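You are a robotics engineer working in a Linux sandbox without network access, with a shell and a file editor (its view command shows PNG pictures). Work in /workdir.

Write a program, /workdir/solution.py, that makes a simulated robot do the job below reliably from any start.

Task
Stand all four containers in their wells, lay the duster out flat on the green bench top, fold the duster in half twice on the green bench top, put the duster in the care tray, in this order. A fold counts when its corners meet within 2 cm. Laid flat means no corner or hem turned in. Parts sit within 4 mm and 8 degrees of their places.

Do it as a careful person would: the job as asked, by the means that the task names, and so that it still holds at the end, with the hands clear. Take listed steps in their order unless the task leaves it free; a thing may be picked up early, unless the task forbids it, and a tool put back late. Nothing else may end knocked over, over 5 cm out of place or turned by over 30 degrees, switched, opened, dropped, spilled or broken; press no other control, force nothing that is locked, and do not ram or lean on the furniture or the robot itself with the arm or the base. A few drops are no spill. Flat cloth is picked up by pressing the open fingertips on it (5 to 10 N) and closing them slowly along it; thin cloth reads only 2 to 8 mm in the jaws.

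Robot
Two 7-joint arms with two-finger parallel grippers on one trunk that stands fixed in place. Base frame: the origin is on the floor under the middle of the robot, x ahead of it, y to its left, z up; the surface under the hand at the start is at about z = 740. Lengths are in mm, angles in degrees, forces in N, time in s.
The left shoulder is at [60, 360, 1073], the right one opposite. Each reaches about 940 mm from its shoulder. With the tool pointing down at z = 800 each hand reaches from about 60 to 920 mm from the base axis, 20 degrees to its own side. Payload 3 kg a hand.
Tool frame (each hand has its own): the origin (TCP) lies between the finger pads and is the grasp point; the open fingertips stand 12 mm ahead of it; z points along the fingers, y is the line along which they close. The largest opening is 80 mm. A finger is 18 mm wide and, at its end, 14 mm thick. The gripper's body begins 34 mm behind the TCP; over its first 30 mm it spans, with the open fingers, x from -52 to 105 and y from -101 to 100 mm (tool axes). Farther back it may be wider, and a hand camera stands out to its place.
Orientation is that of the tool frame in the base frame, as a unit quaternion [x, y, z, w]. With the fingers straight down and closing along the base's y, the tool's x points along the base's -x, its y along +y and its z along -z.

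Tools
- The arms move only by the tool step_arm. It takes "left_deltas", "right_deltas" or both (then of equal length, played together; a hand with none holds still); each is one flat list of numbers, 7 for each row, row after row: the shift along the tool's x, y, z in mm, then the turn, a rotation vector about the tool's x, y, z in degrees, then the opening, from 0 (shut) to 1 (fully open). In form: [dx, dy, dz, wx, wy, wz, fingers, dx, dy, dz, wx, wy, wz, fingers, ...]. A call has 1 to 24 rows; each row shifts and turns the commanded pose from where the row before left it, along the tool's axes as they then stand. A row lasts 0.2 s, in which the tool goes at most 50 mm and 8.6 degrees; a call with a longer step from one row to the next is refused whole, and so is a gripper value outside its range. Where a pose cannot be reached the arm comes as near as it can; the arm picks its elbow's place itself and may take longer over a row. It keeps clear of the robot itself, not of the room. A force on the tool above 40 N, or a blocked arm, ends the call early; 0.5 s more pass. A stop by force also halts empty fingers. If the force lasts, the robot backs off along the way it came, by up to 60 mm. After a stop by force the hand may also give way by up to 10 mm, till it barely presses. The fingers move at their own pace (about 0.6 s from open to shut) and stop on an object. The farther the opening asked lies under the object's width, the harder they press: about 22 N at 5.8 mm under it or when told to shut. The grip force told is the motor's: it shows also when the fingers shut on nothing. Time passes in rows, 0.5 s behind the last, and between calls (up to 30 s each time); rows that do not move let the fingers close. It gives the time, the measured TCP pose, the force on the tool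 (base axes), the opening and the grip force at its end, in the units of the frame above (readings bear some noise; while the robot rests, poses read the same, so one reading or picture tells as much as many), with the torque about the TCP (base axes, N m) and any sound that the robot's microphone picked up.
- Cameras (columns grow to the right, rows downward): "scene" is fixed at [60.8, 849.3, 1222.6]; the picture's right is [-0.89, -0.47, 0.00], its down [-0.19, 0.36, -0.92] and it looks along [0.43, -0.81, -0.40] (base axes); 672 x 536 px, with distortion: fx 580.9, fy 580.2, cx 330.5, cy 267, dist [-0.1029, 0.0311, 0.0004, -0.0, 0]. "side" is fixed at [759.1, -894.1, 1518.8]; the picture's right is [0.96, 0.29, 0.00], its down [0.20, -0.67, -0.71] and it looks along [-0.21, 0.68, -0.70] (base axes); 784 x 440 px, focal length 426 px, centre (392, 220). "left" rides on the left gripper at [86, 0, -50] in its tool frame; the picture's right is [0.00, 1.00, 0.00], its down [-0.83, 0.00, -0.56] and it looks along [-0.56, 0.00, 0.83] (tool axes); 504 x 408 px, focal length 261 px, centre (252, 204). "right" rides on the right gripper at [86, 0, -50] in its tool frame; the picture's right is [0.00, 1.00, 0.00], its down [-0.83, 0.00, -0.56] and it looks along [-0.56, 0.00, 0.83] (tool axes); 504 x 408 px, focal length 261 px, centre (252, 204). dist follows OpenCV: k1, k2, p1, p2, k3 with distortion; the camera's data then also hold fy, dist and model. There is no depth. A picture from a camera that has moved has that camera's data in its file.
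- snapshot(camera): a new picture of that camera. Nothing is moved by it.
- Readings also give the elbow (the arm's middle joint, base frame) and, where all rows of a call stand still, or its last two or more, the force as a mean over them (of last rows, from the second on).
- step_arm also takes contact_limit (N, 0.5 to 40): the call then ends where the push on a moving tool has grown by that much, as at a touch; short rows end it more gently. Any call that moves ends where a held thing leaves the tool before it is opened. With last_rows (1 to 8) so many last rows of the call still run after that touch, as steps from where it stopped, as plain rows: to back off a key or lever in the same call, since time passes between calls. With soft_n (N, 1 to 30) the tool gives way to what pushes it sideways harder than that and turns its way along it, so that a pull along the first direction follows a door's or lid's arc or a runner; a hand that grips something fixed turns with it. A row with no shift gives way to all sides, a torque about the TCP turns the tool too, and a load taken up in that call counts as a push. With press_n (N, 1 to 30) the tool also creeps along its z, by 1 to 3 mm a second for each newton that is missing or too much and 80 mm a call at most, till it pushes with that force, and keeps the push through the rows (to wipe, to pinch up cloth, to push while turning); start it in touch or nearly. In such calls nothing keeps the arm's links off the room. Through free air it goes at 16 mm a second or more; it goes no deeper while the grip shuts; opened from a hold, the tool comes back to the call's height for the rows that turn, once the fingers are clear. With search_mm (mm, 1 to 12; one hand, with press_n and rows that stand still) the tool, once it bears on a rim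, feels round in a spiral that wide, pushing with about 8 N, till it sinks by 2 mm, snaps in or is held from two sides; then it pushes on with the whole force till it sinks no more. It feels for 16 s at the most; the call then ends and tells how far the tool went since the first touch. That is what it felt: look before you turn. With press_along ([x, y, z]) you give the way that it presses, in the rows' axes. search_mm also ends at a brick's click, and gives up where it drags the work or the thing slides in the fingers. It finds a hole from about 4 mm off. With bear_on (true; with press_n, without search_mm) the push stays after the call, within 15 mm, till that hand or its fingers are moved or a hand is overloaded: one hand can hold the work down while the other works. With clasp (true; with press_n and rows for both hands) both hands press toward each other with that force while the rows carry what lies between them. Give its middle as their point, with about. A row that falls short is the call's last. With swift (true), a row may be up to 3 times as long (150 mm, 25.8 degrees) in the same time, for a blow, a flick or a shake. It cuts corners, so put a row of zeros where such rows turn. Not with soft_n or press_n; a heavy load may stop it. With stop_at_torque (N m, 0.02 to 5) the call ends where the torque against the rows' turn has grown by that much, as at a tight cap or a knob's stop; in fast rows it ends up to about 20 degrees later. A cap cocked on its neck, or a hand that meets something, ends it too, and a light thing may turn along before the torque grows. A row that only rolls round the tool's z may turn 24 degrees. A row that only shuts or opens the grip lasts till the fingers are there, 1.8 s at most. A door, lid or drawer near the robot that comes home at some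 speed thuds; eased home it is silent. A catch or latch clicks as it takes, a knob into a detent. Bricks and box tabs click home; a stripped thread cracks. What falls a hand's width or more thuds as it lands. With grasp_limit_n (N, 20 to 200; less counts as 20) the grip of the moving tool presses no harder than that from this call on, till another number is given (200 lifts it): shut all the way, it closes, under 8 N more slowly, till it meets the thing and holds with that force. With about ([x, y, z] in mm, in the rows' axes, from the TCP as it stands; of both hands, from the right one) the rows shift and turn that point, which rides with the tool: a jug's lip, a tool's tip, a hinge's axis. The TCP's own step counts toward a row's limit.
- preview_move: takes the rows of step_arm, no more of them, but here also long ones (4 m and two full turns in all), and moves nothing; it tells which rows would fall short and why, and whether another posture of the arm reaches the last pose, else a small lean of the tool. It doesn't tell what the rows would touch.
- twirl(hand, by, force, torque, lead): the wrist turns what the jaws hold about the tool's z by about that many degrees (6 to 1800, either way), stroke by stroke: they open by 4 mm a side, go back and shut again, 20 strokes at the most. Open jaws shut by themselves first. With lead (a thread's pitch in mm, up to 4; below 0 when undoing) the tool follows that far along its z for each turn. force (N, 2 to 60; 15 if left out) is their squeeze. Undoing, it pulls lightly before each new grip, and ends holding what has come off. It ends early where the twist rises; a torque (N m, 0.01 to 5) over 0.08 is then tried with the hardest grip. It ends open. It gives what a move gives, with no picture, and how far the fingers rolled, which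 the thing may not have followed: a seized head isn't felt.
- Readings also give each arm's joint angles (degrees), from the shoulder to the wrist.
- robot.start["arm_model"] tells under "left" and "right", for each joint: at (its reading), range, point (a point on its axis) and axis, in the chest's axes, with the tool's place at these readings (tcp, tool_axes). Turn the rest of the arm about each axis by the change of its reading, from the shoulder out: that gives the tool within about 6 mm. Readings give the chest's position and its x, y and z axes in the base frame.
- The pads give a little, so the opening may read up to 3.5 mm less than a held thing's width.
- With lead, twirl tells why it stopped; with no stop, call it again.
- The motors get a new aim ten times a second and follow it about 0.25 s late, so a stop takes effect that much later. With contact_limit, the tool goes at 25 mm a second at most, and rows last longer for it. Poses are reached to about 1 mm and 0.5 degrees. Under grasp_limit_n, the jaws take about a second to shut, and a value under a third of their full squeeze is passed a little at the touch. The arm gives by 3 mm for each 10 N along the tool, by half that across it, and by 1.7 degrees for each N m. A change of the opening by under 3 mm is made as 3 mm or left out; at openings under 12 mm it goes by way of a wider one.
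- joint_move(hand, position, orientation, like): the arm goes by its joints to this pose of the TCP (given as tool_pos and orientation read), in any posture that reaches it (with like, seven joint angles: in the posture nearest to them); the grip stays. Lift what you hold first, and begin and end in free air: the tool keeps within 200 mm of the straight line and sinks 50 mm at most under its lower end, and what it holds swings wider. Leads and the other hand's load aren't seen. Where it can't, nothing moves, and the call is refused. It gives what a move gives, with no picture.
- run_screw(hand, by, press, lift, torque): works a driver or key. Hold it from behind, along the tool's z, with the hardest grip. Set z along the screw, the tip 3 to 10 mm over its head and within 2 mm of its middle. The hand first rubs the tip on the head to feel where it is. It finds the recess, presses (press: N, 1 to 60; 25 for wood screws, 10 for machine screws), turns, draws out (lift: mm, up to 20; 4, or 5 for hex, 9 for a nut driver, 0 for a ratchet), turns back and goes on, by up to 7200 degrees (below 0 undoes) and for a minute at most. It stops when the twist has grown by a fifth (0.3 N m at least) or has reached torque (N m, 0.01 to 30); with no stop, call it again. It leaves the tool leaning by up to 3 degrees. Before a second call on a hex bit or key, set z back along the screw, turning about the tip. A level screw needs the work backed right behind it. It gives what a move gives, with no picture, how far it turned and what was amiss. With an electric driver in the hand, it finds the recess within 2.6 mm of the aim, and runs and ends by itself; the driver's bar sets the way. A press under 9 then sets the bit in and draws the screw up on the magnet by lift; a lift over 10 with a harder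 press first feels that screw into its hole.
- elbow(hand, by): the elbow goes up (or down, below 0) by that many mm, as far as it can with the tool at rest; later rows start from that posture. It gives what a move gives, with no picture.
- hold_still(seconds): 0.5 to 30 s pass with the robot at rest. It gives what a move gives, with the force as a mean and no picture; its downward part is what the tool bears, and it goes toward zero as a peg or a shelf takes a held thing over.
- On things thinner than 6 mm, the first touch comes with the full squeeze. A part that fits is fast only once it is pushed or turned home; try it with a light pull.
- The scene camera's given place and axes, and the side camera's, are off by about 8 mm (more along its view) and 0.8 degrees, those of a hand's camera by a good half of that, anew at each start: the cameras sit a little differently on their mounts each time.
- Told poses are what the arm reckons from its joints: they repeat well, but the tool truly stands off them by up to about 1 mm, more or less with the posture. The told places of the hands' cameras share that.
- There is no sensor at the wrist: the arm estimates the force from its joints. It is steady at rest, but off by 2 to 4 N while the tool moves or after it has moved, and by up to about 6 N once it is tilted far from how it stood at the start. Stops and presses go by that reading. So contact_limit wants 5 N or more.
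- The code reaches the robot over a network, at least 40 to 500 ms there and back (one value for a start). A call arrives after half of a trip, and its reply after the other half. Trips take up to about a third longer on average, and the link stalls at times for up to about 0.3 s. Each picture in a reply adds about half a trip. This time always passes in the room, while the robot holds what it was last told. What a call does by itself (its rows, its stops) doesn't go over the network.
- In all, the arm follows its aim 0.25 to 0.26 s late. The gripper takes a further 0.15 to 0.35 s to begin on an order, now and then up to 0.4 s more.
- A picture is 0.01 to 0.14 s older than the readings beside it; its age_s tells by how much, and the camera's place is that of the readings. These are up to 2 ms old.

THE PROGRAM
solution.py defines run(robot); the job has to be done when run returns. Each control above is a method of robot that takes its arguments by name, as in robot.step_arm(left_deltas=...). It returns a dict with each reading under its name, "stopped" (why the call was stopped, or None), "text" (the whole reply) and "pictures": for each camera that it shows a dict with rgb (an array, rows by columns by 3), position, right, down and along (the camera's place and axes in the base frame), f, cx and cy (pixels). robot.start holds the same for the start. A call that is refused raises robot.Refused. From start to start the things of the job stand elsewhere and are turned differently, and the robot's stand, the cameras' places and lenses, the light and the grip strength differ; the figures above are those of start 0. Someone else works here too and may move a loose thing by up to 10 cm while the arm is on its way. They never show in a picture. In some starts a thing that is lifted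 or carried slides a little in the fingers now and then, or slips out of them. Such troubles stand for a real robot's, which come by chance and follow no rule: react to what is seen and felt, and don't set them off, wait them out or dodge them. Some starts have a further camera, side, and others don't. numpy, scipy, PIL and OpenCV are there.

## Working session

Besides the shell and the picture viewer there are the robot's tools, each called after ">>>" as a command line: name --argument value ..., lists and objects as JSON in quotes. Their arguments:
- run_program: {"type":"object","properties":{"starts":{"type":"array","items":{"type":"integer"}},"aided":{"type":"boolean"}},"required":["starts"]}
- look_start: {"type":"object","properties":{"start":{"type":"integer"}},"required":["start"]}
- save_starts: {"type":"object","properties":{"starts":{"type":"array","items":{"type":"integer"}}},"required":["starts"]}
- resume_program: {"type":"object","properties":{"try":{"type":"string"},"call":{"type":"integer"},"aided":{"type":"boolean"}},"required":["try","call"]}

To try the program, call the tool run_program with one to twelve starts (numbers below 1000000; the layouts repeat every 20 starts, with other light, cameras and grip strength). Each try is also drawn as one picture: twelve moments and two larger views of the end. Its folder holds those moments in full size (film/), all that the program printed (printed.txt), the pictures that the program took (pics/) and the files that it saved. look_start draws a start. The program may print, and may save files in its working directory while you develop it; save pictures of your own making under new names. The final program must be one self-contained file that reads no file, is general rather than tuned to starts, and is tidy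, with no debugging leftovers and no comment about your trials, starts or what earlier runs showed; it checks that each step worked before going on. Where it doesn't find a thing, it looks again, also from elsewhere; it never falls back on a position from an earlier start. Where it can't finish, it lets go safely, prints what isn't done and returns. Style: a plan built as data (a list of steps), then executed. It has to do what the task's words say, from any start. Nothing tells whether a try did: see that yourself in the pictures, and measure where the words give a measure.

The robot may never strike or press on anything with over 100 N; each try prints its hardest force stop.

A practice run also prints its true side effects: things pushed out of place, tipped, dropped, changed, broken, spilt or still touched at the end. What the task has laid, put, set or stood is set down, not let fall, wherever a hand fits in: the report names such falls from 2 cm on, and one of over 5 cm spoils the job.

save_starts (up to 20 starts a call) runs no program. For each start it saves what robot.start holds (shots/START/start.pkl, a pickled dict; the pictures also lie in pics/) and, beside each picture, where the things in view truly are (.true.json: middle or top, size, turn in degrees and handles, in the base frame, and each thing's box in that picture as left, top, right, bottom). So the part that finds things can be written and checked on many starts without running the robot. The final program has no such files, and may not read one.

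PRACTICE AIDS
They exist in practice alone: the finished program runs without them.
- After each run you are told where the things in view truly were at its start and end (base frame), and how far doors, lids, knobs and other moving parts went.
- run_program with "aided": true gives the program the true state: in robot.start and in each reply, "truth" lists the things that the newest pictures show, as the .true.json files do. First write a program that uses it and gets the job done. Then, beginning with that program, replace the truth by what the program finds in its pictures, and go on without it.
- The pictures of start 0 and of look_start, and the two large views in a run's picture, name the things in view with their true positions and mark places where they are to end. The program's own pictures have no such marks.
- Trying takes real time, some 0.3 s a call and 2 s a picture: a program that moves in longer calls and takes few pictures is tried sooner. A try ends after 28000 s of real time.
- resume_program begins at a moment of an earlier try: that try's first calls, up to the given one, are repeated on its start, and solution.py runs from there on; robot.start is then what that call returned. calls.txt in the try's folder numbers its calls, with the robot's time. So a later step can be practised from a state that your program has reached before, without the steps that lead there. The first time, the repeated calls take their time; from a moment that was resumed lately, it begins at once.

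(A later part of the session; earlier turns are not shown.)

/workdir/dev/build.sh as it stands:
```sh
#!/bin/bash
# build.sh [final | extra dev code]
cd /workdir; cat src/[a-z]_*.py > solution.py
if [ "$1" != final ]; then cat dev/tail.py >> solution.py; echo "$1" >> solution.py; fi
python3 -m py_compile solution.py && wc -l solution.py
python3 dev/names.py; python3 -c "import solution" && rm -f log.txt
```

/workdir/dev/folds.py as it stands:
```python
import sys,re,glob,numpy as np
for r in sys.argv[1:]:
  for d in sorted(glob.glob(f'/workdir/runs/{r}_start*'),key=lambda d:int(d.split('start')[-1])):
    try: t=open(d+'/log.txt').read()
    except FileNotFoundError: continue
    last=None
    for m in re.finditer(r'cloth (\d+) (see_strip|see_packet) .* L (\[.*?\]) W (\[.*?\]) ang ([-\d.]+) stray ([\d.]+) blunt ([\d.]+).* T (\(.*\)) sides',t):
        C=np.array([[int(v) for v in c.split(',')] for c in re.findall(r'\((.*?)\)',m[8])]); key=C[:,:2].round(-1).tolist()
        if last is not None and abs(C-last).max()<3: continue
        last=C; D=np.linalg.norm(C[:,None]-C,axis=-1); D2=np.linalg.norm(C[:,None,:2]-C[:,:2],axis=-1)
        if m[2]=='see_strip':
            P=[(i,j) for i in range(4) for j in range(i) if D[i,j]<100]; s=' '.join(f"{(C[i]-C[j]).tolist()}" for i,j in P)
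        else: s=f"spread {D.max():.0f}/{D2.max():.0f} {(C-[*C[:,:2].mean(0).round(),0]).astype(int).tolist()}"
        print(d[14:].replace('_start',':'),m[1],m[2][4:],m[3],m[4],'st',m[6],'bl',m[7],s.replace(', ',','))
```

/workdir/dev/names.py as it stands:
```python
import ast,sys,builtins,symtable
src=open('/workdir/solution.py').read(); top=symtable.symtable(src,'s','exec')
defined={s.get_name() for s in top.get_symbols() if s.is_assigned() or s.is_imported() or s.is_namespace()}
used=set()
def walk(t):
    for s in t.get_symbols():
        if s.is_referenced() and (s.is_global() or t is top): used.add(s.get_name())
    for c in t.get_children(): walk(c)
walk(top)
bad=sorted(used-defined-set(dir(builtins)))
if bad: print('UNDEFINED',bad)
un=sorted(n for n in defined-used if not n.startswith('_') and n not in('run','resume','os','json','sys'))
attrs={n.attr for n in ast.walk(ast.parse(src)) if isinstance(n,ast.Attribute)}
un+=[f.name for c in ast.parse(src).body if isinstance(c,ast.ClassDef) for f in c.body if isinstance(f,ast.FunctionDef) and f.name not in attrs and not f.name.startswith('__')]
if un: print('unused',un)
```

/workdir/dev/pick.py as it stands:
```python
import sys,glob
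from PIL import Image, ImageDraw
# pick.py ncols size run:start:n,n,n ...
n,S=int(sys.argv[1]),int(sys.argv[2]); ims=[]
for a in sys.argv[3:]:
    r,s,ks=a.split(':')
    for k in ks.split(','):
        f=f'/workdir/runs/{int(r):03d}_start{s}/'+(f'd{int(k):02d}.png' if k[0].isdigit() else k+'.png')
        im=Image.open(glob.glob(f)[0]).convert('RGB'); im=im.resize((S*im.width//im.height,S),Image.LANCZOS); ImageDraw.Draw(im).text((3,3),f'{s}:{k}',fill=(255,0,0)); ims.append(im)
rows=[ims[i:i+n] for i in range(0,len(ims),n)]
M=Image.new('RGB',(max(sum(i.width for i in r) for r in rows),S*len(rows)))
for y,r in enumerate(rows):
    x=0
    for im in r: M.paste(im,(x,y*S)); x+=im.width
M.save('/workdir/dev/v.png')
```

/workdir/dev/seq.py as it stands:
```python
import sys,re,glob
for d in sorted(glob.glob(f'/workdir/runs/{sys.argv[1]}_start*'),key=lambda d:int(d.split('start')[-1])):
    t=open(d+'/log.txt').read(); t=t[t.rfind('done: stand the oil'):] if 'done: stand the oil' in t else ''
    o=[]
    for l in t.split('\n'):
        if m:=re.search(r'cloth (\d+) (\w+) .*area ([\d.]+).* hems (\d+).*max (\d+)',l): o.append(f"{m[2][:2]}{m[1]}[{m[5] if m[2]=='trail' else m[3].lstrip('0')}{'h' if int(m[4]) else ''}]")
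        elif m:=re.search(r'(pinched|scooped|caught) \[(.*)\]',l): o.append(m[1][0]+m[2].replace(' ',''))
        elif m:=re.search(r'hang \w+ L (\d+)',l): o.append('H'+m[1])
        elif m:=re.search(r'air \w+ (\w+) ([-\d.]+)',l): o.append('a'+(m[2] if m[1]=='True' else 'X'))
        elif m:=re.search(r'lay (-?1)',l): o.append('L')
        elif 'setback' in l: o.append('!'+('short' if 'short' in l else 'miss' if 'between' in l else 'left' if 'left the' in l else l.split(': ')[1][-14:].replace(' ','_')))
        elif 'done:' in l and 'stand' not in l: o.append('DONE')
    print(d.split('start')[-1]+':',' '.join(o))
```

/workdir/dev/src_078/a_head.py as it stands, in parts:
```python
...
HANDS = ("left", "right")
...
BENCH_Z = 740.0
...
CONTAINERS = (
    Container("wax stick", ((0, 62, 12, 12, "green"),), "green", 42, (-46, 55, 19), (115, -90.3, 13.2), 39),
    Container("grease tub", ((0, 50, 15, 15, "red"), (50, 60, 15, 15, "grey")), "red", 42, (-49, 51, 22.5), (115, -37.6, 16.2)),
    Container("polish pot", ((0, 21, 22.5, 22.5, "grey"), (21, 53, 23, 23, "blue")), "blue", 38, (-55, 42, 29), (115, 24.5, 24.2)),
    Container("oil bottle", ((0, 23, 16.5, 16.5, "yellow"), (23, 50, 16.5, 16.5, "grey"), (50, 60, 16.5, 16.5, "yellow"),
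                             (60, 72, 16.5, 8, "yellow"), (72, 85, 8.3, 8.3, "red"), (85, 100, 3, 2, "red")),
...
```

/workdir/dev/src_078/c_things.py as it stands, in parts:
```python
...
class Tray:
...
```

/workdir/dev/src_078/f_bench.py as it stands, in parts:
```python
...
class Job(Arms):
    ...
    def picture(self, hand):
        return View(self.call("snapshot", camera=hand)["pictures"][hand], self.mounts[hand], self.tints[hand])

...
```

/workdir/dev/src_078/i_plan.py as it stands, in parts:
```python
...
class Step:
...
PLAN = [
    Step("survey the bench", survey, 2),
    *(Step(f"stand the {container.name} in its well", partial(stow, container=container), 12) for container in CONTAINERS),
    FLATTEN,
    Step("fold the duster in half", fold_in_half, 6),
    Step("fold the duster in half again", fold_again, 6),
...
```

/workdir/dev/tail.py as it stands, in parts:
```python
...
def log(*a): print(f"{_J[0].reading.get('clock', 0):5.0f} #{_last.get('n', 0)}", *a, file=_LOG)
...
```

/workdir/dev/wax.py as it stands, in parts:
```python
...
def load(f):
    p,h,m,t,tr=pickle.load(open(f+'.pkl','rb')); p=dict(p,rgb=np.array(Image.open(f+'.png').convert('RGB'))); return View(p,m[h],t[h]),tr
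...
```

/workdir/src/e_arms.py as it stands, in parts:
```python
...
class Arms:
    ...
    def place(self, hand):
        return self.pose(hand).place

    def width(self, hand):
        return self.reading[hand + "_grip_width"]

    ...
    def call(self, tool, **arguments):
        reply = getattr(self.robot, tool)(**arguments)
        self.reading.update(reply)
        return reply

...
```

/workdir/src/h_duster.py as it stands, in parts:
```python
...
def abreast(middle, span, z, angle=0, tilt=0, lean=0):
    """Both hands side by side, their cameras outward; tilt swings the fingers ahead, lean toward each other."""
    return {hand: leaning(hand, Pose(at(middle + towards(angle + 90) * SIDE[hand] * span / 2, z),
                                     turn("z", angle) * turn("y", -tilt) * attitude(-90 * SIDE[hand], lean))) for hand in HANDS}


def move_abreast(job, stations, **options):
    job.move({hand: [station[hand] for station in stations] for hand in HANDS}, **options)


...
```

```bash
cd /workdir; cp -r src dev/src_080; python3 dev/seq.py 080 | cut -c1-900; grep -h -c "" runs/080_start*/log.txt | tr '\n' ' '; for s in 22 23 24 25 28 31 35 37 38 39; do echo "-- $s"; grep "setback\|STOP\|REACH" runs/080_start$s/log.txt | cut -c1-200; done; python3 dev/folds.py 080
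```

```text
22: fl1[.25] p2.6 H270 a1.9 H396 H397 a2.4 L fl2[.56h] p2.9,2.6 L fl3[.97h] DONE fo4[.98h] p2.6,2.6 se5[.50h] DONE se6[.50h] se7[.50h] s2.9,3.8 fo8[.34] fo9[.38] se10[.25] DONE se11[.25] se12[.25] se13[.26] s5.5 se14[.26] DONE DONE
23: 
24: fl1[.23] p6.9 H176 a2.6 H348 H340 aX H340 a2.6 L fl2[.44h] p4.0 H342 a2.0 H367 H367 a2.0 L fl3[.71h] p2.6,3.3 L fl4[.97h] fl5[.98h] DONE fo6[.98h] p3.0,3.0 se7[.50h] DONE se8[.50h] se9[.50h] s3.3,2.6 !short se10[.27] !folded_in_half fl11[.28] p2.3 H292 a2.0 H324 a2.0 H308 a2.0 H367 H379 aX H382 aX H375 a2.6 L fl12[.49] p2.6 H347 a2.0 H369 !s_not_in_sight fl13[.27] p10.2 H343 a2.0 H369 H368 aX H369 a3.0 L fl14[.43] p2.0 H373 a2.0 H361 H369 aX H368 a2.3 L fl15[.54h] p3.6,2.6 L fl16[.46] p3.6 H309 a2.0 H366 H368 a2.6 L fl17[.60h] p2.6,3.0 L fl18[.99h] DONE fo19[.99h] p2.6,2.6 se20[.51h] DONE se21[.51h] se22[.50h] s2.6,3.0 fo23[.37] fo24[.38] se25[.26] DONE se26[.26] se27[.26] se28[.26] s5.3 se29[.25] DONE DONE
25: fl1[.28] p3.2 H338 a1.9 H370 H372 a1.9 L fl2[.62h] p2.6,2.6 L fl3[.94h] p2.9,2.9 L fl4[.99h] DONE fo5[.99h] p2.9,3.2 se6[.50h] DONE se7[.50h] se8[.50h] s2.6,3.2 fo9[.27] fo10[.26] se11[.26] DONE se12[.26] se13[.26] se14[.25] s4.5 se15[.25] DONE DONE
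28: fl1[.25] p4.2 H313 a1.8 H370 H359 a1.8 L fl2[.71h] p2.8,3.6 L fl3[.84h] fl4[.84h] fl5[.84h] p2.8,2.6 L fl6[1.00h] DONE fo7[1.00h] p2.8,2.8 se8[.51h] DONE se9[.51h] se10[.51h] s3.2,2.6 fo11[.34] fo12[.34] se13[.25] DONE se14[.25] se15[.25] se16[.25] s4.0 se17[.25] DONE DONE
31: fl1[.26] p3.5 H314 a2.2 H363 H349 a2.0 L fl2[.52h] p3.5,2.5 L fl3[.87h] !miss fl4[.88h] !miss fl5[.66h] fl6[.65h] !miss fl7[.66h] p2.8,3.5 L fl8[.87h] p3.0,2.5 L fl9[1.00h] DONE fo10[1.00h] p2.8,2.5 se11[.51h] DONE se12[.51h] se13[.50h] s2.8,2.8 fo14[.35] fo15[.38] se16[.26] DONE se17[.26] se18[.26] se19[.26] s4.2 se20[.25] DONE DONE
33: fl1[.23] p2.9 H339 a1.9 H358 H361 a1.9 L fl2[.67h] fl3[.67h] p2.9,3.8 L fl4[.83h] fl5[.83h] p3.0,3.0 L fl6[1.00h] DONE fo7[1.00h] p3.0,3.2 se8[.51h] DONE se9[.51h] se10[.50h] s2.9,2.9 fo11[.29] fo12[.29] se13[.25] DONE se14[.25] se15[.25] se16[.25] s4.3 se17[.25] DONE DONE
35: fl1[.25] p4.1 H217 a2.7 H340 H335 aX H334 a2.0 !short fl2[.36] p4.1 H298 a2.0 H350 H363 a2.0 L fl3[.67h] p2.7,2.7 L fl4[.97h] DONE fo5[.97h] !nger_lies_flat fl6[.97h] p3.1,3.1 L fl7[.98h] DONE fo8[.98h] p3.1,3.1 se9[.51h] DONE se10[.51h] se11[.51h] s3.1,2.7 fo12[.32] fo13[.27] se14[.25] DONE se15[.25] se16[.25] se17[.25] s6.5 se18[.25] DONE DONE
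36: fl1[.27] p3.4 H308 a1.9 H371 H359 a2.4 L fl2[.54h] p2.6,2.6 L fl3[.96h] p2.6,2.9 L fl4[.99h] DONE fo5[.99h] p3.1,2.9 se6[.51h] DONE se7[.51h] se8[.51h] s3.8,2.9 fo9[.27] fo10[.26] se11[.25] DONE se12[.25] se13[.25] se14[.26] s5.3 se15[.25] DONE DONE
37: fl1[.23] p7.3 H237 a1.8 H358 H354 a1.8 L fl2[.67h] p2.8,2.8 L !_1_(left_hand) fl3[.99h] DONE fo4[.99h] p2.8,2.8 se5[.51h] DONE se6[.51h] se7[.51h] s2.8,2.4 fo8[.30] fo9[.29] se10[.25] DONE se11[.25] se12[.25] se13[.25] s5.2 se14[.25] DONE DONE
38: fl1[.26] p14.7 H338 a1.9 H366 H363 a2.3 L fl2[.56h] p4.4,2.7 L fl3[.71h] fl4[.72h] fl5[.72h] p2.7,2.7 L fl6[.97h] p2.9,2.7 L fl7[.97h] fl8[.97h] fl9[.99h] DONE fo10[1.00h] p2.9,2.9 se11[.50h] DONE se12[.50h] se13[.50h] s3.4,2.9 fo14[.30] fo15[.26] !t_lie_straight fl16[.28] p8.8 H303 a2.7 H261 aX H263 aX H263 aX H263 aX H263 a2.1 H349 !left fl17[.26] p3.1 H327 a2.3 H368 H374 a2.5 L fl18[.55] p4.8 H333 a2.1 H360 H338 a3.6 L fl19[.64h] p2.5,3.4 L fl20[.79h] fl21[.81h] fl22[.81h] fl23[.81h] p3.1,2.7 L fl24[.99h] DONE fo25[.99h] p2.7,2.7 se26[.50h] DONE se27[.51h] se28[.51h] s2.9,2.5 fo29[.30] fo30[.29] se31[.25] DONE se32[.25] se33[.25] se34[.25] se35[.25] s4.2 se36[.25] DONE DONE
39: fl1[.24] p4.5 H270 a2.0 H339 H342 aX H343 aX H341 aX !could_be_taken fl2[.33] fl3[.33] p2.3 H328 a2.0 H376 H340 a2.0 L fl4[.48h] p3.2 H342 a2.0 H368 H363 a2.0 L fl5[.65h] p3.1,3.2 L fl6[.87h] p3.1,3.1 L fl7[.99h] DONE fo8[.99h] p3.2,3.1 se9[.50h] DONE se10[.51h] se11[.50h] s2.7,2.9 fo12[.31] fo13[.29] se14[.25] DONE se15[.25] se16[.25] se17[.25] s6.2 se18[.25] DONE DONE
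143 132 283 125 154 144 138 172 116 131 226 161 -- 22
  167 #112   STOP stopped in row 2 (left hand): the held thing left the tool; the commanded pose is now the measured one [680.1 204.8 898.9] [ 400.3 -519.8 1060. ]
  167 #112 == setback in 'stand the polish pot in its well': stopped in row 2 (left hand): the held thing left the tool; the commanded pose is now the measured one
-- 23
   89 #52   STOP stopped in row 5 (right hand): the held thing left the tool; the commanded pose is now the measured one [ 400.1  518.6 1059.7] [626.    0.3 903.3]
   89 #52 == setback in 'stand the wax stick in its well': stopped in row 5 (right hand): the held thing left the tool; the commanded pose is now the measured one
  143 #79 == setback in 'stand the wax stick in its well': the fingers missed the wax stick
  189 #100 == setback in 'stand the wax stick in its well': the fingers missed the wax stick
  237 #122 == setback in 'stand the wax stick in its well': the fingers missed the wax stick
  265 #135 == setback in 'stand the wax stick in its well': the fingers missed the wax stick
  295 #148 == setback in 'stand the wax stick in its well': the fingers missed the wax stick
  332 #165 == setback in 'stand the wax stick in its well': the fingers missed the wax stick
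-- 24
  173 #111   STOP stopped in row 5 (right hand): the held thing left the tool; the commanded pose is now the measured one [ 400.5  519.1 1059.6] [559.7  41.5 900.3]
  173 #111 == setback in 'stand the polish pot in its well': stopped in row 5 (right hand): the held thing left the tool; the commanded pose is now the measured one
  266 #162   STOP stopped in row 5 (right hand): the held thing left the tool; the commanded pose is now the measured one [ 399.5  519.6 1060.4] [561.2  40.9 922.9]
  266 #162 == setback in 'stand the oil bottle in its well': stopped in row 5 (right hand): the held thing left the tool; the commanded pose is now the measured one
  342 #196   STOP stopped in row 13 (left hand): the held thing left the tool; the commanded pose is now the measured one [560.4  53.1 946.3] [ 400.2 -520.6 1059.2]
  342 #196 == setback in 'stand the oil bottle in its well': stopped in row 13 (left hand): the held thing left the tool; the commanded pose is now the measured one
  776 #392 == setback in 'fold the duster in half again': the left hand fell short of [587.  67. 832.]
  800 #401 == setback in 'fold the duster in half again': the duster is not neatly folded in half
 1076 #547 == setback in 'lay the duster flat': the hanging duster is not in sight
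-- 25
  141 #95   STOP stopped in row 5 (right hand): the held thing left the tool; the commanded pose is now the measured one [ 399.9  520.  1059.3] [524.  106.7 878.1]
  141 #95 == setback in 'stand the polish pot in its well': stopped in row 5 (right hand): the held thing left the tool; the commanded pose is now the measured one
-- 28
  155 #96 == setback in 'stand the grease tub in its well': the fingers missed the grease tub
-- 31
  368 #205   STOP stopped in row 5 (left hand): the force on the tool passed its limit at 40 N (the readings are from after the  [295.5 139.8 754.2] [ 282.5 -136.3  757.3]
  370 #206   STOP stopped in row 6 (left hand): the force on the tool passed its limit at 40 N (the readings are from after the  [296.2 139.2 754.4] [ 282.1 -136.3  754.5]
  372 #207   STOP stopped in row 7 (left hand): the force on the tool passed its limit at 40 N (the readings are from after the  [296.4 138.8 753.9] [ 281.5 -135.8  754.7]
  373 #208 == setback in 'lay the duster flat': the duster is not between the fingers
  396 #217   STOP stopped in row 9 (right hand): the force on the tool passed its limit at 40 N (the readings are from after the [288.1 141.3 754.2] [ 281.4 -136.1  754.2]
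  400 #218   STOP stopped in row 12 (right hand): the force on the tool passed its limit at 40 N (the readings are from after th [288.2 141.3 754.3] [ 282.5 -135.2  754.6]
  403 #219   STOP stopped in row 9 (left hand): the held thing left the tool; the commanded pose is now the measured one [288.1 142.1 754.2] [ 282.6 -135.3  754.3]
  404 #220 == setback in 'lay the duster flat': the duster is not between the fingers
  438 #233   STOP stopped in row 9 (left hand): the force on the tool passed its limit at 40 N (the readings are from after the  [429.5 222.8 754.3] [361.8   8.7 754.7]
  450 #235 == setback in 'lay the duster flat': the duster is not between the fingers
-- 35
  183 #95   STOP stopped in row 6 (right hand): it sank and bears again, or is held from two sides; the commanded pose is now t [ 401.1  520.4 1060.4] [ 598.6 -389.1  789.3]
  441 #221 == setback in 'lay the duster flat': the right hand fell short of [ 570. -175. 1150.]
  630 #300 == setback in 'fold the duster in half': the duster no longer lies flat
-- 37
  162 #96   STOP stopped in row 5 (left hand): the held thing left the tool; the commanded pose is now the measured one [586.6 291.2 890. ] [ 400.7 -519.2 1060.6]
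  162 #96 == setback in 'stand the polish pot in its well': stopped in row 5 (left hand): the held thing left the tool; the commanded pose is now the measured one
  186 #108   STOP stopped in row 11 (left hand): the held thing left the tool; the commanded pose is now the measured one [440.6 112.  899.2] [ 400.6 -519.2 1060.6]
  186 #108 == setback in 'stand the polish pot in its well': stopped in row 11 (left hand): the held thing left the tool; the commanded pose is now the measured one
  421 #222   STOP stopped in row 1 (left hand): the force on the tool passed its limit at 40 N (the readings are from after the  [355.3 167.6 753.8] [ 355.5 -105.7  754.5]
  421 #222 == setback in 'lay the duster flat': stopped in row 1 (left hand): the force on the tool passed its limit at 40 N (the readings are from after the stop); the commanded pose is now the measu
-- 38
  655 #305 == setback in 'fold the duster in half again': the duster's far end does not lie straight
  853 #403   STOP stopped in row 7 (left hand): the held thing left the tool; the commanded pose is now the measured one [ 570.1    0.3 1349.8] [ 540.6 -259.7 1109.8]
  853 #403 == setback in 'lay the duster flat': stopped in row 7 (left hand): the held thing left the tool; the commanded pose is now the measured one
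 1115 #521   STOP stopped in row 13 (left hand): the held thing left the tool; the commanded pose is now the measured one [413.3  12.5 754. ] [ 624.  -131.8  755.2]
-- 39
  370 #215 == setback in 'lay the duster flat': no hem of the hanging duster could be taken
080:22 5 strip [159.3 158.2] [320.6 312.8] st 3.4 bl 5.9 [0,3,2] [-1,8,2]
080:22 7 strip [313.2 320.7] [158.1 157.9] st 3.4 bl 6.1 [3,0,2] [8,1,2]
080:22 10 packet [159.6 161.1] [160.1 157.3] st 1.9 bl 3.7 spread 14/14 [[-8,1,1],[3,-3,6],[6,0,4],[-1,3,3]]
080:22 13 packet [158.7 157.6] [162.6 160.4] st 1.3 bl 4.7 spread 13/13 [[0,-7,1],[4,3,6],[1,6,4],[-3,0,3]]
080:22 14 packet [161.6 160.2] [160.4 159. ] st 2.0 bl 5.2 spread 16/15 [[8,3,9],[-2,-1,14],[-7,0,12],[-1,-1,11]]
080:24 7 strip [159.  158.1] [317.2 317.6] st 2.4 bl 4.1 [1,-1,3] [2,0,-2]
080:24 9 strip [316.3 318.5] [158.1 158.1] st 2.4 bl 3.8 [-1,-1,3] [1,-1,-2]
080:24 10 strip [175.  165.9] [165.3 157.1] st 4.5 bl 4.2 [13,6,-7] [72,34,-53] [59,28,-46] [73,33,-55] [60,27,-48] [1,-1,-2]
080:24 20 strip [159.7 158.4] [325.6 314.5] st 3.1 bl 5.4 [2,-7,0] [2,-8,-1]
080:24 22 strip [315.3 322.4] [158.7 157.7] st 2.3 bl 4.4 [-7,-3,-5] [-7,-2,-1]
080:24 25 packet [156.4 167.9] [159.7 158.6] st 1.9 bl 4.2 spread 12/12 [[1,2,3],[7,-1,3],[-3,-1,7],[-5,-1,1]]
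080:24 28 packet [163.  156.8] [167.7 158.5] st 2.1 bl 7.1 spread 13/12 [[-2,1,-2],[0,7,4],[0,-4,6],[0,-5,-2]]
080:24 29 packet [163.  156.3] [157.4 160.1] st 1.7 bl 7.0 spread 15/13 [[0,-2,9],[-7,0,17],[2,0,22],[6,1,9]]
080:25 6 strip [159.9 157.5] [317.8 316.5] st 2.8 bl 5.0 [2,-1,-1] [1,-2,8]
080:25 8 strip [318.3 316.7] [159.8 157.2] st 3.2 bl 5.6 [-1,-1,-2] [-2,-1,7]
080:25 11 packet [156.5 165.1] [159.5 159.2] st 1.3 bl 4.9 spread 11/10 [[6,-2,5],[0,-4,8],[-3,3,1],[-3,3,4]]
080:25 14 packet [158.8 157.7] [164.5 157.6] st 1.8 bl 4.8 spread 13/12 [[1,7,5],[3,1,7],[-3,-2,-4],[-3,-4,3]]
080:25 15 packet [161.1 155.8] [158.  161.4] st 1.3 bl 4.2 spread 12/11 [[-7,1,12],[0,2,19],[4,-1,9],[3,-2,12]]
080:28 8 strip [159.6 158.5] [320.  315.4] st 2.7 bl 4.1 [-2,0,1] [-2,-2,2]
080:28 10 strip [316.9 319.9] [159.  158.3] st 2.5 bl 4.1 [0,2,1] [-1,2,2]
080:28 13 packet [156.6 162.1] [160.2 157.3] st 1.4 bl 3.9 spread 11/11 [[-1,2,1],[-1,-3,8],[6,-2,6],[-3,4,3]]
080:28 16 packet [160.3 154.7] [162.2 159.1] st 2.1 bl 3.5 spread 16/9 [[1,-1,-10],[2,0,5],[1,6,4],[-2,-3,-7]]
080:28 17 packet [161.8 157.2] [158.1 159. ] st 1.3 bl 4.6 spread 11/10 [[3,-1,9],[0,2,15],[-7,2,13],[2,-2,11]]
080:31 11 strip [158.3 158.8] [320.  316.9] st 2.0 bl 3.0 [-2,3,2] [-1,1,2]
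080:31 13 strip [318.2 319.3] [157.8 158.5] st 2.0 bl 2.7 [2,2,2] [1,1,6]
080:31 16 packet [158.5 163.8] [160.4 158.7] st 1.3 bl 3.7 spread 19/10 [[-2,-5,19],[-3,2,1],[-1,5,3],[5,0,3]]
080:31 19 packet [159.9 158.1] [164.9 159.4] st 1.8 bl 3.6 spread 22/10 [[6,-2,19],[-1,-2,-2],[-4,0,-1],[0,6,2]]
080:31 20 packet [161.4 157.1] [158.3 158.9] st 1.1 bl 3.6 spread 9/9 [[1,2,14],[4,0,9],[1,-3,11],[-5,-1,11]]
080:33 8 strip [159.2 158.7] [320.  315.8] st 2.4 bl 3.4 [1,-5,3] [1,0,-5]
080:33 10 strip [315.9 317.4] [158.6 158.3] st 2.7 bl 3.3 [-6,-1,3] [2,-1,-4]
080:33 13 packet [159.5 157.4] [159.2 159.1] st 2.2 bl 4.5 spread 10/9 [[3,2,1],[-1,1,3],[2,-2,3],[-4,-3,6]]
080:33 16 packet [161.2 157.6] [158.8 158.9] st 3.2 bl 4.3 spread 13/10 [[-2,4,-5],[-1,-1,-1],[2,2,0],[2,-5,4]]
080:33 17 packet [154.6 157.3] [158.6 159.7] st 1.9 bl 2.9 spread 9/8 [[-2,0,9],[0,-1,11],[-3,0,12],[5,0,15]]
080:35 9 strip [158.7 159.9] [322.1 314.3] st 3.5 bl 5.7 [-1,-5,-2] [-2,5,2]
080:35 11 strip [318.2 322.3] [157.9 158.2] st 3.0 bl 4.5 [-5,1,-2] [4,1,6]
080:35 14 packet [157.7 162.2] [161.4 157.7] st 1.2 bl 5.1 spread 7/6 [[2,0,3],[-3,1,1],[-1,-1,6],[3,1,4]]
080:35 17 packet [161.5 157.1] [161.7 159.2] st 1.4 bl 4.4 spread 7/6 [[0,3,-1],[0,-3,-2],[1,-2,4],[-1,3,1]]
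080:35 18 packet [159.2 156.5] [159.6 159.6] st 1.7 bl 4.9 spread 8/8 [[-3,1,11],[3,2,9],[3,0,14],[-4,-1,12]]
080:36 6 strip [159.8 157.5] [320.7 316.9] st 2.3 bl 3.7 [-2,-2,2] [0,-4,2]
080:36 8 strip [318.2 321.7] [159.6 157.1] st 3.3 bl 4.2 [-2,1,1] [-4,0,2]
080:36 11 packet [156.9 163.8] [161.9 155.3] st 2.5 bl 4.6 spread 18/18 [[-5,2,1],[3,-3,5],[9,-2,3],[-9,2,3]]
080:36 14 packet [161.1 156. ] [162.6 158.8] st 2.5 bl 5.9 spread 19/19 [[-3,-4,1],[3,3,5],[3,10,3],[-3,-8,3]]
080:36 15 packet [162.2 158.4] [156.7 161.6] st 1.8 bl 5.1 spread 16/16 [[7,1,9],[-3,0,13],[-9,-1,10],[7,-2,11]]
080:37 5 strip [159.  158.3] [317.4 319. ] st 1.8 bl 3.3 [-1,-1,-2] [1,-1,-1]
080:37 7 strip [322.3 316.3] [158.7 158.3] st 3.7 bl 4.2 [-2,1,-2] [-1,-2,-2]
080:37 10 packet [155.6 161.6] [161.1 157.4] st 2.7 bl 4.6 spread 9/7 [[3,-2,4],[-1,2,2],[-2,3,1],[0,-3,7]]
080:37 13 packet [160.5 158. ] [162.5 157.8] st 2.3 bl 5.0 spread 9/8 [[3,3,3],[-2,0,2],[-3,-2,0],[3,0,6]]
080:37 14 packet [158.5 157.1] [158.  160.6] st 1.1 bl 4.3 spread 7/7 [[-4,1,11],[1,-1,11],[3,0,9],[0,-1,15]]
080:38 11 strip [159.3 157.8] [316.8 318.7] st 3.0 bl 4.6 [-1,0,-7] [-2,-3,2]
080:38 13 strip [321.  317.8] [158.5 157. ] st 2.4 bl 3.6 [1,2,-7] [-3,2,2]
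080:38 26 strip [159.4 157.9] [317.5 318.2] st 3.1 bl 4.7 [-1,-4,2] [-1,-3,-2]
080:38 28 strip [321.8 318.9] [159.2 157.4] st 2.6 bl 5.1 [-4,2,2] [-2,1,-2]
080:38 31 packet [157.2 162. ] [159.4 158.6] st 2.6 bl 6.0 spread 9/8 [[0,2,1],[-3,3,2],[3,-3,4],[-2,-4,6]]
080:38 34 packet [160.8 157.9] [161.9 157.9] st 2.5 bl 5.3 spread 9/9 [[-2,2,1],[-4,-1,3],[4,3,4],[2,-2,6]]
080:38 35 packet [161.9 155.4] [160.9 159.1] st 2.4 bl 4.7 spread 16/7 [[1,1,-12],[-4,-2,-3],[1,3,3],[0,-2,4]]
080:38 36 packet [154.2 156.1] [157.6 160.1] st 2.8 bl 6.5 spread 8/8 [[0,0,9],[3,-2,10],[-4,1,12],[2,1,14]]
080:39 9 strip [158.2 159.5] [318.2 316. ] st 2.1 bl 3.6 [-1,-1,4] [-1,2,1]
080:39 11 strip [316.9 319. ] [157.6 159.6] st 2.3 bl 4.1 [-1,1,4] [3,1,1]
080:39 14 packet [155.9 157.7] [160.7 157.9] st 2.6 bl 3.3 spread 8/6 [[-4,0,6],[2,0,1],[1,2,2],[2,0,4]]
080:39 17 packet [163.6 155.1] [157.3 158. ] st 2.6 bl 6.4 spread 8/6 [[0,-4,4],[0,2,-2],[-1,2,0],[0,2,2]]
080:39 18 packet [153.1 157.7] [158.3 161.8] st 0.9 bl 4.1 spread 6/5 [[3,1,14],[0,2,9],[0,0,11],[-2,-1,12]]
```

```bash
cd /workdir; cut -c1-200 runs/080_start23/log.txt | grep -v "sight \(grease\|polish\|oil\)" | head -70
```

```text
   32 #25 survey front 338.9 end 439.6 wall 867.0 tray [ 535.1 -350.2] -0.08 T [535.0, -350.0, 754.0] mounts [-1.61, 1.61, -6.32, -0.07, -0.27, -0.01] [3.04, -4.27, 3.21, -0.07, -0.01, 0.1]
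   32 #25 == done: survey the bench
   41 #28   sight wax stick [490.1 292.1 740. ]  0.94 T [492.0, 292.0, 771.0] 
   41 #28 pick wax stick left [490.1 292.1 782. ] yaw -105 lean 0 True merit 19
   46 #30   sight wax stick [489.9 291.1 740. ]  0.93 T [492.0, 292.0, 771.0] 
   51 #32   touch False [490.7 290.8 782.6] [1.5, 1.7, -1.8]
   56 #35   picked w 23.0
   63 #38   touch True [628.4   0.4 782.6] [-1.3, 1.0, 0.7]
   68 #42   set down [628.9  -0.  782. ] yaw -30
   72 #44   sight wax stick [626.6  -0.8 740. ]  0.92 T [628.0, 0.0, 771.0] 
   72 #44 pick wax stick right [626.6  -0.8 782. ] yaw 30 lean 0 True merit 33
   79 #47   sight wax stick [626.3  -0.2 740. ]  0.90 T [628.0, 0.0, 771.0] 
   85 #49   touch False [625.9  -1.4 781.2] [0.9, -0.2, 0.4]
   89 #52   STOP stopped in row 5 (right hand): the held thing left the tool; the commanded pose is now the measured one [ 400.1  518.6 1059.7] [626.    0.3 903.3]
   89 #52 == setback in 'stand the wax stick in its well': stopped in row 5 (right hand): the held thing left the tool; the commanded pose is now the measured one
   98 #56   sight wax stick [607.2  -0.9 752. ] LYING -151 0.63 T [580.0, -18.0, 754.0] 85
  100 #58   sight wax stick [602.7  -6.4 752. ] LYING -153 0.53 T [580.0, -18.0, 754.0] 85
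  108 #61   sight wax stick [610.2  -6.5 752. ] LYING -159 0.62 T [580.0, -18.0, 754.0] 85
  116 #64   sight wax stick [611.4  -2.8 752. ] LYING -153 0.62 T [580.0, -18.0, 754.0] 85
  122 #67   sight wax stick [616.6  -7.3 752. ] LYING -167 0.52 T [580.0, -18.0, 754.0] 85
  125 #69   sight wax stick [603.9 -10.6 752. ] LYING -160 0.65 T [580.0, -18.0, 754.0] 85
  128 #71   sight wax stick [579.1  -7.5 740. ]  0.63 T [580.0, -18.0, 754.0] 85
  131 #73   sight wax stick [585.6 -14.  740. ]  0.71 T [580.0, -18.0, 754.0] 85
  131 #73 pick wax stick right [585.6 -14.  782. ] yaw 30 lean 0 True merit 33
  134 #75   sight wax stick [575.2 -19.8 740. ]  0.67 T [580.0, -18.0, 754.0] 85
  139 #77   touch False [575.5 -21.2 782. ] [-2.0, 0.8, -0.1]
  143 #79 == setback in 'stand the wax stick in its well': the fingers missed the wax stick
  152 #83   sight wax stick [607.1  -0.7 752. ] LYING -150 0.63 T [580.0, -17.0, 754.0] 85
  155 #85   sight wax stick [535.3 -36.7 752. ] LYING 23 0.57 T [580.0, -17.0, 754.0] 85
  162 #88   sight wax stick [609.7  -7.5 752. ] LYING -161 0.65 T [580.0, -17.0, 754.0] 85
  170 #91   sight wax stick [606.6  -1.  752. ] LYING -148 0.66 T [580.0, -17.0, 754.0] 85
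  177 #94   sight wax stick [586.  -13.8 740. ]  0.72 T [580.0, -17.0, 754.0] 85
  177 #94 pick wax stick right [586.  -13.8 782. ] yaw 30 lean 0 True merit 33
  180 #96   sight wax stick [573.3 -21.  740. ]  0.70 T [580.0, -17.0, 754.0] 85
  185 #98   touch False [574.1 -21.5 783.5] [-0.4, 0.5, 1.2]
  189 #100 == setback in 'stand the wax stick in its well': the fingers missed the wax stick
  198 #104   sight wax stick [607.6  -0.9 752. ] LYING -151 0.64 T [580.0, -17.0, 754.0] 85
  201 #106   sight wax stick [618.6   4.5 752. ] LYING -151 0.58 T [580.0, -17.0, 754.0] 85
  206 #108    joint_move left [-3.2, -32.0, -20.7, 149.8, -12.4, 60.8, -74.7] [ 400.1  520.3 1060. ]
  210 #110   sight wax stick [613.9  -6.3 752. ] LYING -161 0.65 T [580.0, -17.0, 754.0] 85
  217 #113   sight wax stick [608.7  -3.8 752. ] LYING -154 0.67 T [580.0, -17.0, 754.0] 85
  224 #116   sight wax stick [585.7 -14.  740. ]  0.72 T [580.0, -17.0, 754.0] 85
  224 #116 pick wax stick right [585.7 -14.  782. ] yaw 30 lean 0 True merit 33
  227 #118   sight wax stick [574.4 -20.4 740. ]  0.71 T [580.0, -17.0, 754.0] 85
  233 #120   touch False [575.  -19.9 781.8] [-1.3, 0.1, 0.6]
  237 #122 == setback in 'stand the wax stick in its well': the fingers missed the wax stick
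  246 #126   sight wax stick [607.8  -1.7 752. ] LYING -153 0.65 T [580.0, -17.0, 754.0] 86
  253 #129   sight wax stick [585.9 -14.5 740. ]  0.72 T [580.0, -17.0, 754.0] 86
  253 #129 pick wax stick right [585.9 -14.5 782. ] yaw 30 lean 0 True merit 33
  256 #131   sight wax stick [574.9 -20.3 740. ]  0.71 T [580.0, -17.0, 754.0] 86
  261 #133   touch False [576.  -20.2 781.9] [-1.0, 0.7, 1.0]
  265 #135 == setback in 'stand the wax stick in its well': the fingers missed the wax stick
  274 #139   sight wax stick [608.1  -3.7 752. ] LYING -153 0.66 T [580.0, -17.0, 754.0] 86
  283 #142   sight wax stick [586.2 -12.9 740. ]  0.71 T [580.0, -17.0, 754.0] 86
  283 #142 pick wax stick right [586.2 -12.9 782. ] yaw 30 lean 0 True merit 32
  286 #144   sight wax stick [575.  -20.9 740. ]  0.72 T [580.0, -17.0, 754.0] 86
  292 #146   touch False [575.4 -20.2 781. ] [-1.8, -0.2, 0.3]
  295 #148 == setback in 'stand the wax stick in its well': the fingers missed the wax stick
  305 #152   sight wax stick [607.4  -1.  752. ] LYING -153 0.64 T [580.0, -17.0, 754.0] 86
  308 #154   sight wax stick [601.9  -7.7 752. ] LYING -156 0.58 T [580.0, -17.0, 754.0] 86
  316 #157   sight wax stick [613.6  -5.2 752. ] LYING -160 0.66 T [580.0, -17.0, 754.0] 86
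  320 #159   sight wax stick [586.4 -11.8 740. ]  0.72 T [580.0, -17.0, 754.0] 86
  320 #159 pick wax stick right [586.4 -11.8 782. ] yaw 15 lean 0 True merit 32
  323 #161   sight wax stick [576.3 -17.9 740. ]  0.67 T [580.0, -17.0, 754.0] 86
  328 #163   touch False [577.  -17.3 782.5] [-1.0, -1.0, 1.0]
  332 #165 == setback in 'stand the wax stick in its well': the fingers missed the wax stick
```

```bash
cd /workdir; python3 dev/pick.py 3 408 80:23:s056,s058,s071,s073,s075,s085
```

```text
(no output)
```

View /workdir/dev/v.png

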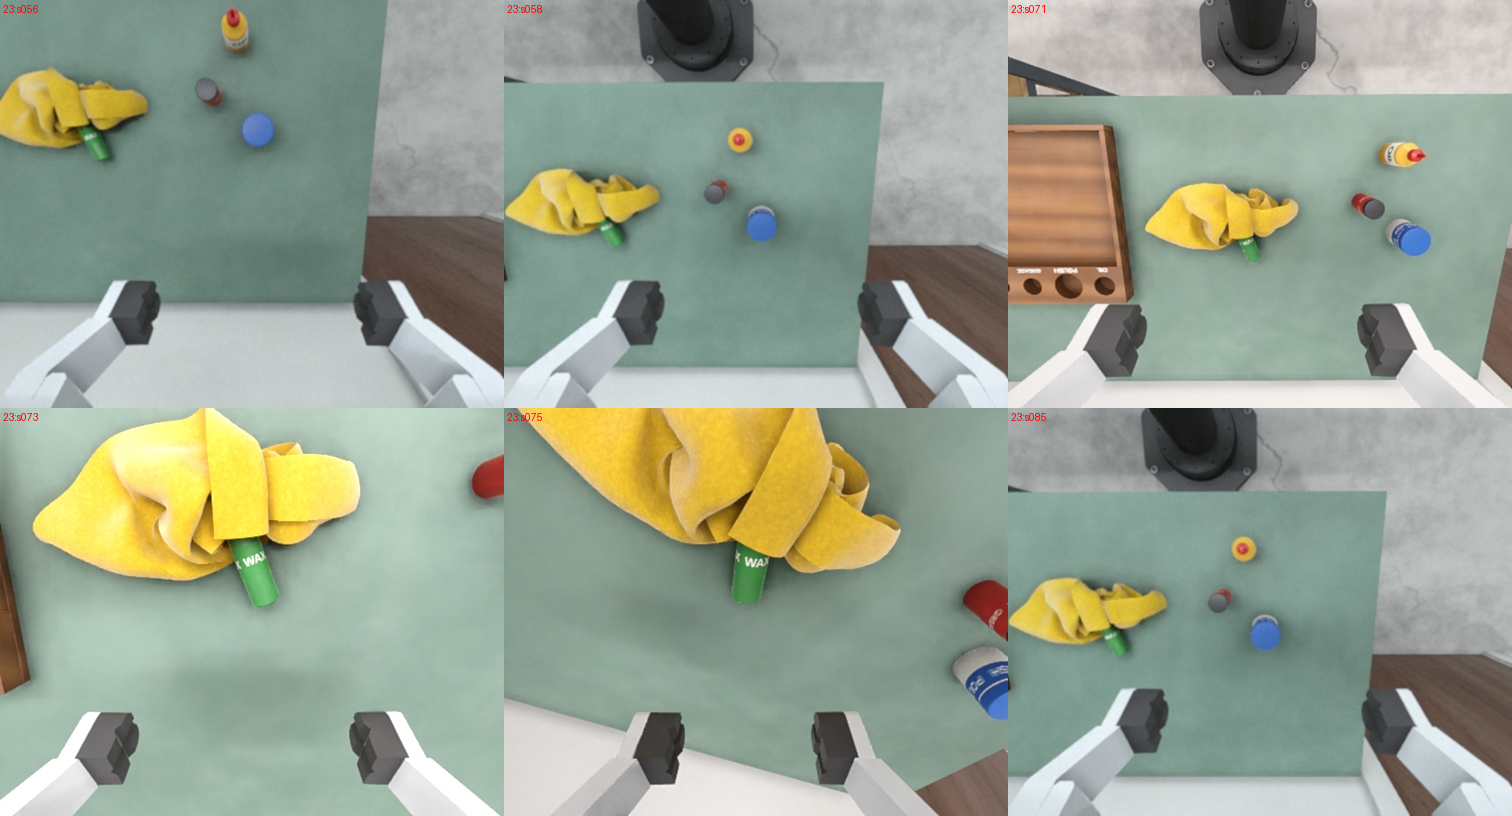

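```bash
cd /workdir; ls runs/080_start24 | grep -v "^[sdo][0-9]"; grep -n "#38[5-9]\|#39[0-3]" runs/080_start24/log.txt | cut -c1-250; sed -n '386,396p' runs/080_start24/calls.txt | cut -c1-400; echo; sed -n '202,208p' runs/080_start31/calls.txt | cut -c1-500;  grep -n "#20[0-8]" runs/080_start31/log.txt | cut -c1-250
```

```text
calls.txt
film
film.png
log.txt
pics
printed.txt
solution.py
state.pkl
152:  755 #385    joint_move left [-4.1, -31.8, -19.7, 149.8, -11.8, 60.6, -75.2] [ 401.2  519.7 1060.1]
153:  758 #387 cloth 9 see_strip whole 1 area 0.50 L [316.3 318.5] W [158.1 158.1] ang 0.3 stray 2.4 blunt 3.8 hems 2 near [-17.1 -19. ] T (373,75,1) (372,74,4) (689,76,3) (690,75,1) sides [  3. 317.   2. 317.] max 318 open 0.52 top 9
154:  772 #391   scooped [3.3, 2.6]
155:  776 #392 == setback in 'fold the duster in half again': the left hand fell short of [587.  67. 832.]
386 757.5 s step_arm
387 757.7 s snapshot
388 762.2 s step_arm
389 765.8 s step_arm
390 768.8 s step_arm
391 772.0 s step_arm
392 776.2 s step_arm
393 777.8 s step_arm
394 781.6 s step_arm
395 783.4 s step_arm
396 786.4 s step_arm

202 361.3 s snapshot
203 365.1 s step_arm
204 366.9 s step_arm
205 368.3 s step_arm
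206 370.0 s step_arm
207 371.8 s step_arm
208 373.0 s step_arm
81:  361 #202 cloth 3 flatten whole 1 area 0.87 L [263.3 291.5] W [311.7 316. ] ang -7.7 stray 23.9 blunt 8.1 hems 2 near [ 4.4 13.5] T (496,-201,1) (534,111,1) (256,157,1) (241,-150,1) sides [314. 282. 307. 260.] max 431 open 0.88 top 23
82:  361 #202 pinch {'left': ([295.0, 140.0], -93), 'right': ([282.0, -137.0], -93)}
83:  368 #205   STOP stopped in row 5 (left hand): the force on the tool passed its limit at 40 N (the readings are from after the  [295.5 139.8 754.2] [ 282.5 -136.3  757.3]
84:  370 #206   STOP stopped in row 6 (left hand): the force on the tool passed its limit at 40 N (the readings are from after the  [296.2 139.2 754.4] [ 282.1 -136.3  754.5]
85:  372 #207   STOP stopped in row 7 (left hand): the force on the tool passed its limit at 40 N (the readings are from after the  [296.4 138.8 753.9] [ 281.5 -135.8  754.7]
86:  373 #208 == setback in 'lay the duster flat': the duster is not between the fingers
```

```bash
cd /workdir; cat >> dev/tail.py <<'E'
_move = Arms.move
def _mv(job, ways, *a, **k):
    try: _move(job, ways, *a, **k)
    except Setback as e:
        if 'short' in str(e): log('  SHORT', job.reading['text'][:900].replace('\n', ' | '))
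        raise
Arms.move = _mv
def load_state(job, folder, done):
    with open(f'/workdir/runs/{folder}/state.pkl', 'rb') as f: st = [pickle.load(f) for _ in range(done)][-1]
    vars(job).update(st[1]); job.tray = Tray(*st[2]); job.stowed = list(CONTAINERS[:st[3]])
def st(job, tag=''):
    log(tag, *[f"{h[0]} {job.place(h).round(1)} F {job.reading[h + '_contact_force']} w {job.width(h)} q {np.round(job.reading[h + '_joint angles']).astype(int)}" for h in HANDS])
E
cat > dev/x1.py <<'E'
def _x(job):
    load_state(job, '080_start24', 7); job.opening = {h: 0 for h in HANDS}; st(job)
    y, span = (job.place('left')[1] + job.place('right')[1]) / 2, 134
    def stations(*stops):
        return [abreast(np.array([job.front + inward, y]), span, BENCH_Z + height, tilt=tilt, lean=8) for inward, height, tilt in stops]
    try: move_abreast(job, stations((10, 75, 15), (55, 110, 10), (135, 120, 0), (166, 110, 0), (196, 92, 0)), step=20, rest=1)
    except Setback as e: log(e)
    st(job); log(job.reading['text'][:1500]); job.picture('left'); job.picture('right')
    job.call('hold_still', seconds=1); st(job)
PLAN[:] = [Step('x', _x, 1)]
E
dev/build.sh "$(cat dev/x1.py)"
```

```text
1941 solution.py
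```

>>> resume_program --try "080_start24" --call 391 --aided true

```text
start 24: the program ran to its end; ended at 779 s after 4 calls; force stops 0; side effects: ca cloth is still touched; picture: runs/081_start24/film.png
truly, at the start (base frame, mm): light oil bottle middle [764.0, 28.0, 790.0], turned -125.0 degrees; metal polish pot middle [679.0, 310.0, 766.0], turned -30.0 degrees; grease tub middle [585.0, 169.0, 770.0], turned 25.0 degrees; wax stick middle [575.0, 346.0, 771.0], turned -132.0 degrees; duster middle [690.0, -43.0, 760.0], its own corners [[676.0, -68.0, 741.0], [673.0, 65.0, 742.0], [662.0, -49.0, 817.0], [657.0, -174.0, 741.0]], 23% lying open; green bench top top [660.0, -35.0, 740.0], turned 90.0 degrees; care tray top [554.0, -350.0, 748.0], turned 90.0 degrees; care tray middle [585.0, -350.0, 754.0], turned -90.0 degrees
truly, at the end (base frame, mm): light oil bottle middle [700.0, -265.0, 798.0], turned -138.0 degrees; metal polish pot middle [702.0, -326.0, 774.0], turned 18.0 degrees; grease tub middle [701.0, -389.0, 778.0], turned 86.0 degrees; wax stick middle [701.0, -439.0, 779.0], turned -72.0 degrees; duster middle [584.0, 10.0, 759.0], its own corners [[586.0, 73.0, 829.0], [587.0, 69.0, 836.0], [674.0, 93.0, 743.0], [674.0, 92.0, 741.0]], 29% lying open; green bench top top [660.0, -35.0, 740.0], turned 90.0 degrees; care tray top [554.0, -350.0, 748.0], turned 90.0 degrees; care tray middle [585.0, -350.0, 754.0], turned -90.0 degrees
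truly, parts that move: light switch rocker turns from -7 (shut) to 7 (open) degrees: 7 at the start, 7 to 7 on the way, 7 at the end; door lever turns from 0 (shut) to 40 (open) degrees: -0 at the start, -0 to -0 on the way, -0 at the end
last done: x; setbacks 0; end 778s real 770s cpu 2
```

```bash
cd /workdir; cat runs/081_start24/log.txt | cut -c1-1200
```

```text
  772 #0  l [390.   66.  763.8] F [2.7, -1.2, 11.8] w 3.3 q [ 71  31 -26 154  -8 -23 -33] r [388.  -67.2 759.6] F [2.2, -1.0, 2.1] w 2.6 q [ 45  30   7 152  32 -26 -72]
  776 #1   SHORT clock: 776.2 | left_tool_pos: [586.9, 67.1, 823.9] | left_orientation: [0.707, 0.704, -0.056, 0.046] | left_contact_force: [-0.8, -0.4, -0.7] | left_ft_torque: [-0.14, -0.22, 0.01] | left_grip_width: 2.6 | left_gripper_force: 36.0 | left_joint angles: [0.1, 33.7, 27.5, 117.5, -14.0, 30.1, -55.2] | left_elbow: [295.9, 322.0, 1295.0] | right_tool_pos: [587.2, -67.3, 830.1] | right_orientation: [0.707, -0.704, -0.048, -0.047] | right_contact_force: [-0.7, 1.2, 0.1] | right_ft_torque: [-0.25, 0.0, 0.04] | right_grip_width: 2.6 | right_gripper_force: 9.7 | right_joint angles: [52.1, 32.0, -23.8, 116.4, 34.7, 34.8, -87.1] | right_elbow: [228.1, -197.9, 1301.1] | left joints allow a turn about the tool's z of: [180.0, 0.0] | right joints allow a turn about the tool's z of: [0.0, -180.0] | chest position: [0.1, 0.1, 1073.0] | chest axes: [[1.0, 0.0, 0.0001], [0.0, 1.0, 0.0], [-0.0001, 0.0, 1.0]]
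  776 #1 the left hand fell short of [587.  66. 832.]
  776 #1  l [586.9  67.1 823.9] F [-0.8, -0.4, -0.7] w 2.6 q [  0  34  28 118 -14  30 -55] r [587.2 -67.3 830.1] F [-0.7, 1.2, 0.1] w 2.6 q [ 52  32 -24 116  35  35 -87]
  776 #1 clock: 776.2
left_tool_pos: [586.9, 67.1, 823.9]
left_orientation: [0.707, 0.704, -0.056, 0.046]
left_contact_force: [-0.8, -0.4, -0.7]
left_ft_torque: [-0.14, -0.22, 0.01]
left_grip_width: 2.6
left_gripper_force: 36.0
left_joint angles: [0.1, 33.7, 27.5, 117.5, -14.0, 30.1, -55.2]
left_elbow: [295.9, 322.0, 1295.0]
right_tool_pos: [587.2, -67.3, 830.1]
right_orientation: [0.707, -0.704, -0.048, -0.047]
right_contact_force: [-0.7, 1.2, 0.1]
right_ft_torque: [-0.25, 0.0, 0.04]
right_grip_width: 2.6
right_gripper_force: 9.7
right_joint angles: [52.1, 32.0, -23.8, 116.4, 34.7, 34.8, -87.1]
right_elbow: [228.1, -197.9, 1301.1]
left joints allow a turn about the tool's z of: [180.0, 0.0]
right joints allow a turn about the tool's z of: [0.0, -180.0]
chest position: [0.1, 0.1, 1073.0]
chest axes: [[1.0, 0.0, 0.0001], [0.0, 1.0, 0.0], [-0.0001, 0.0, 1.0]]
  778 #4  l [586.9  67.  824.1] F [-0.7, -0.6, -0.9] w 2.6 q [  0  34  28 118 -14  30 -55] r [587.2 -67.2 830.3] F [-0.5, 1.2, 0.2] w 2.6 q [ 52  32 -24 116  35  35 -87]
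  778 #4 == done: x
```

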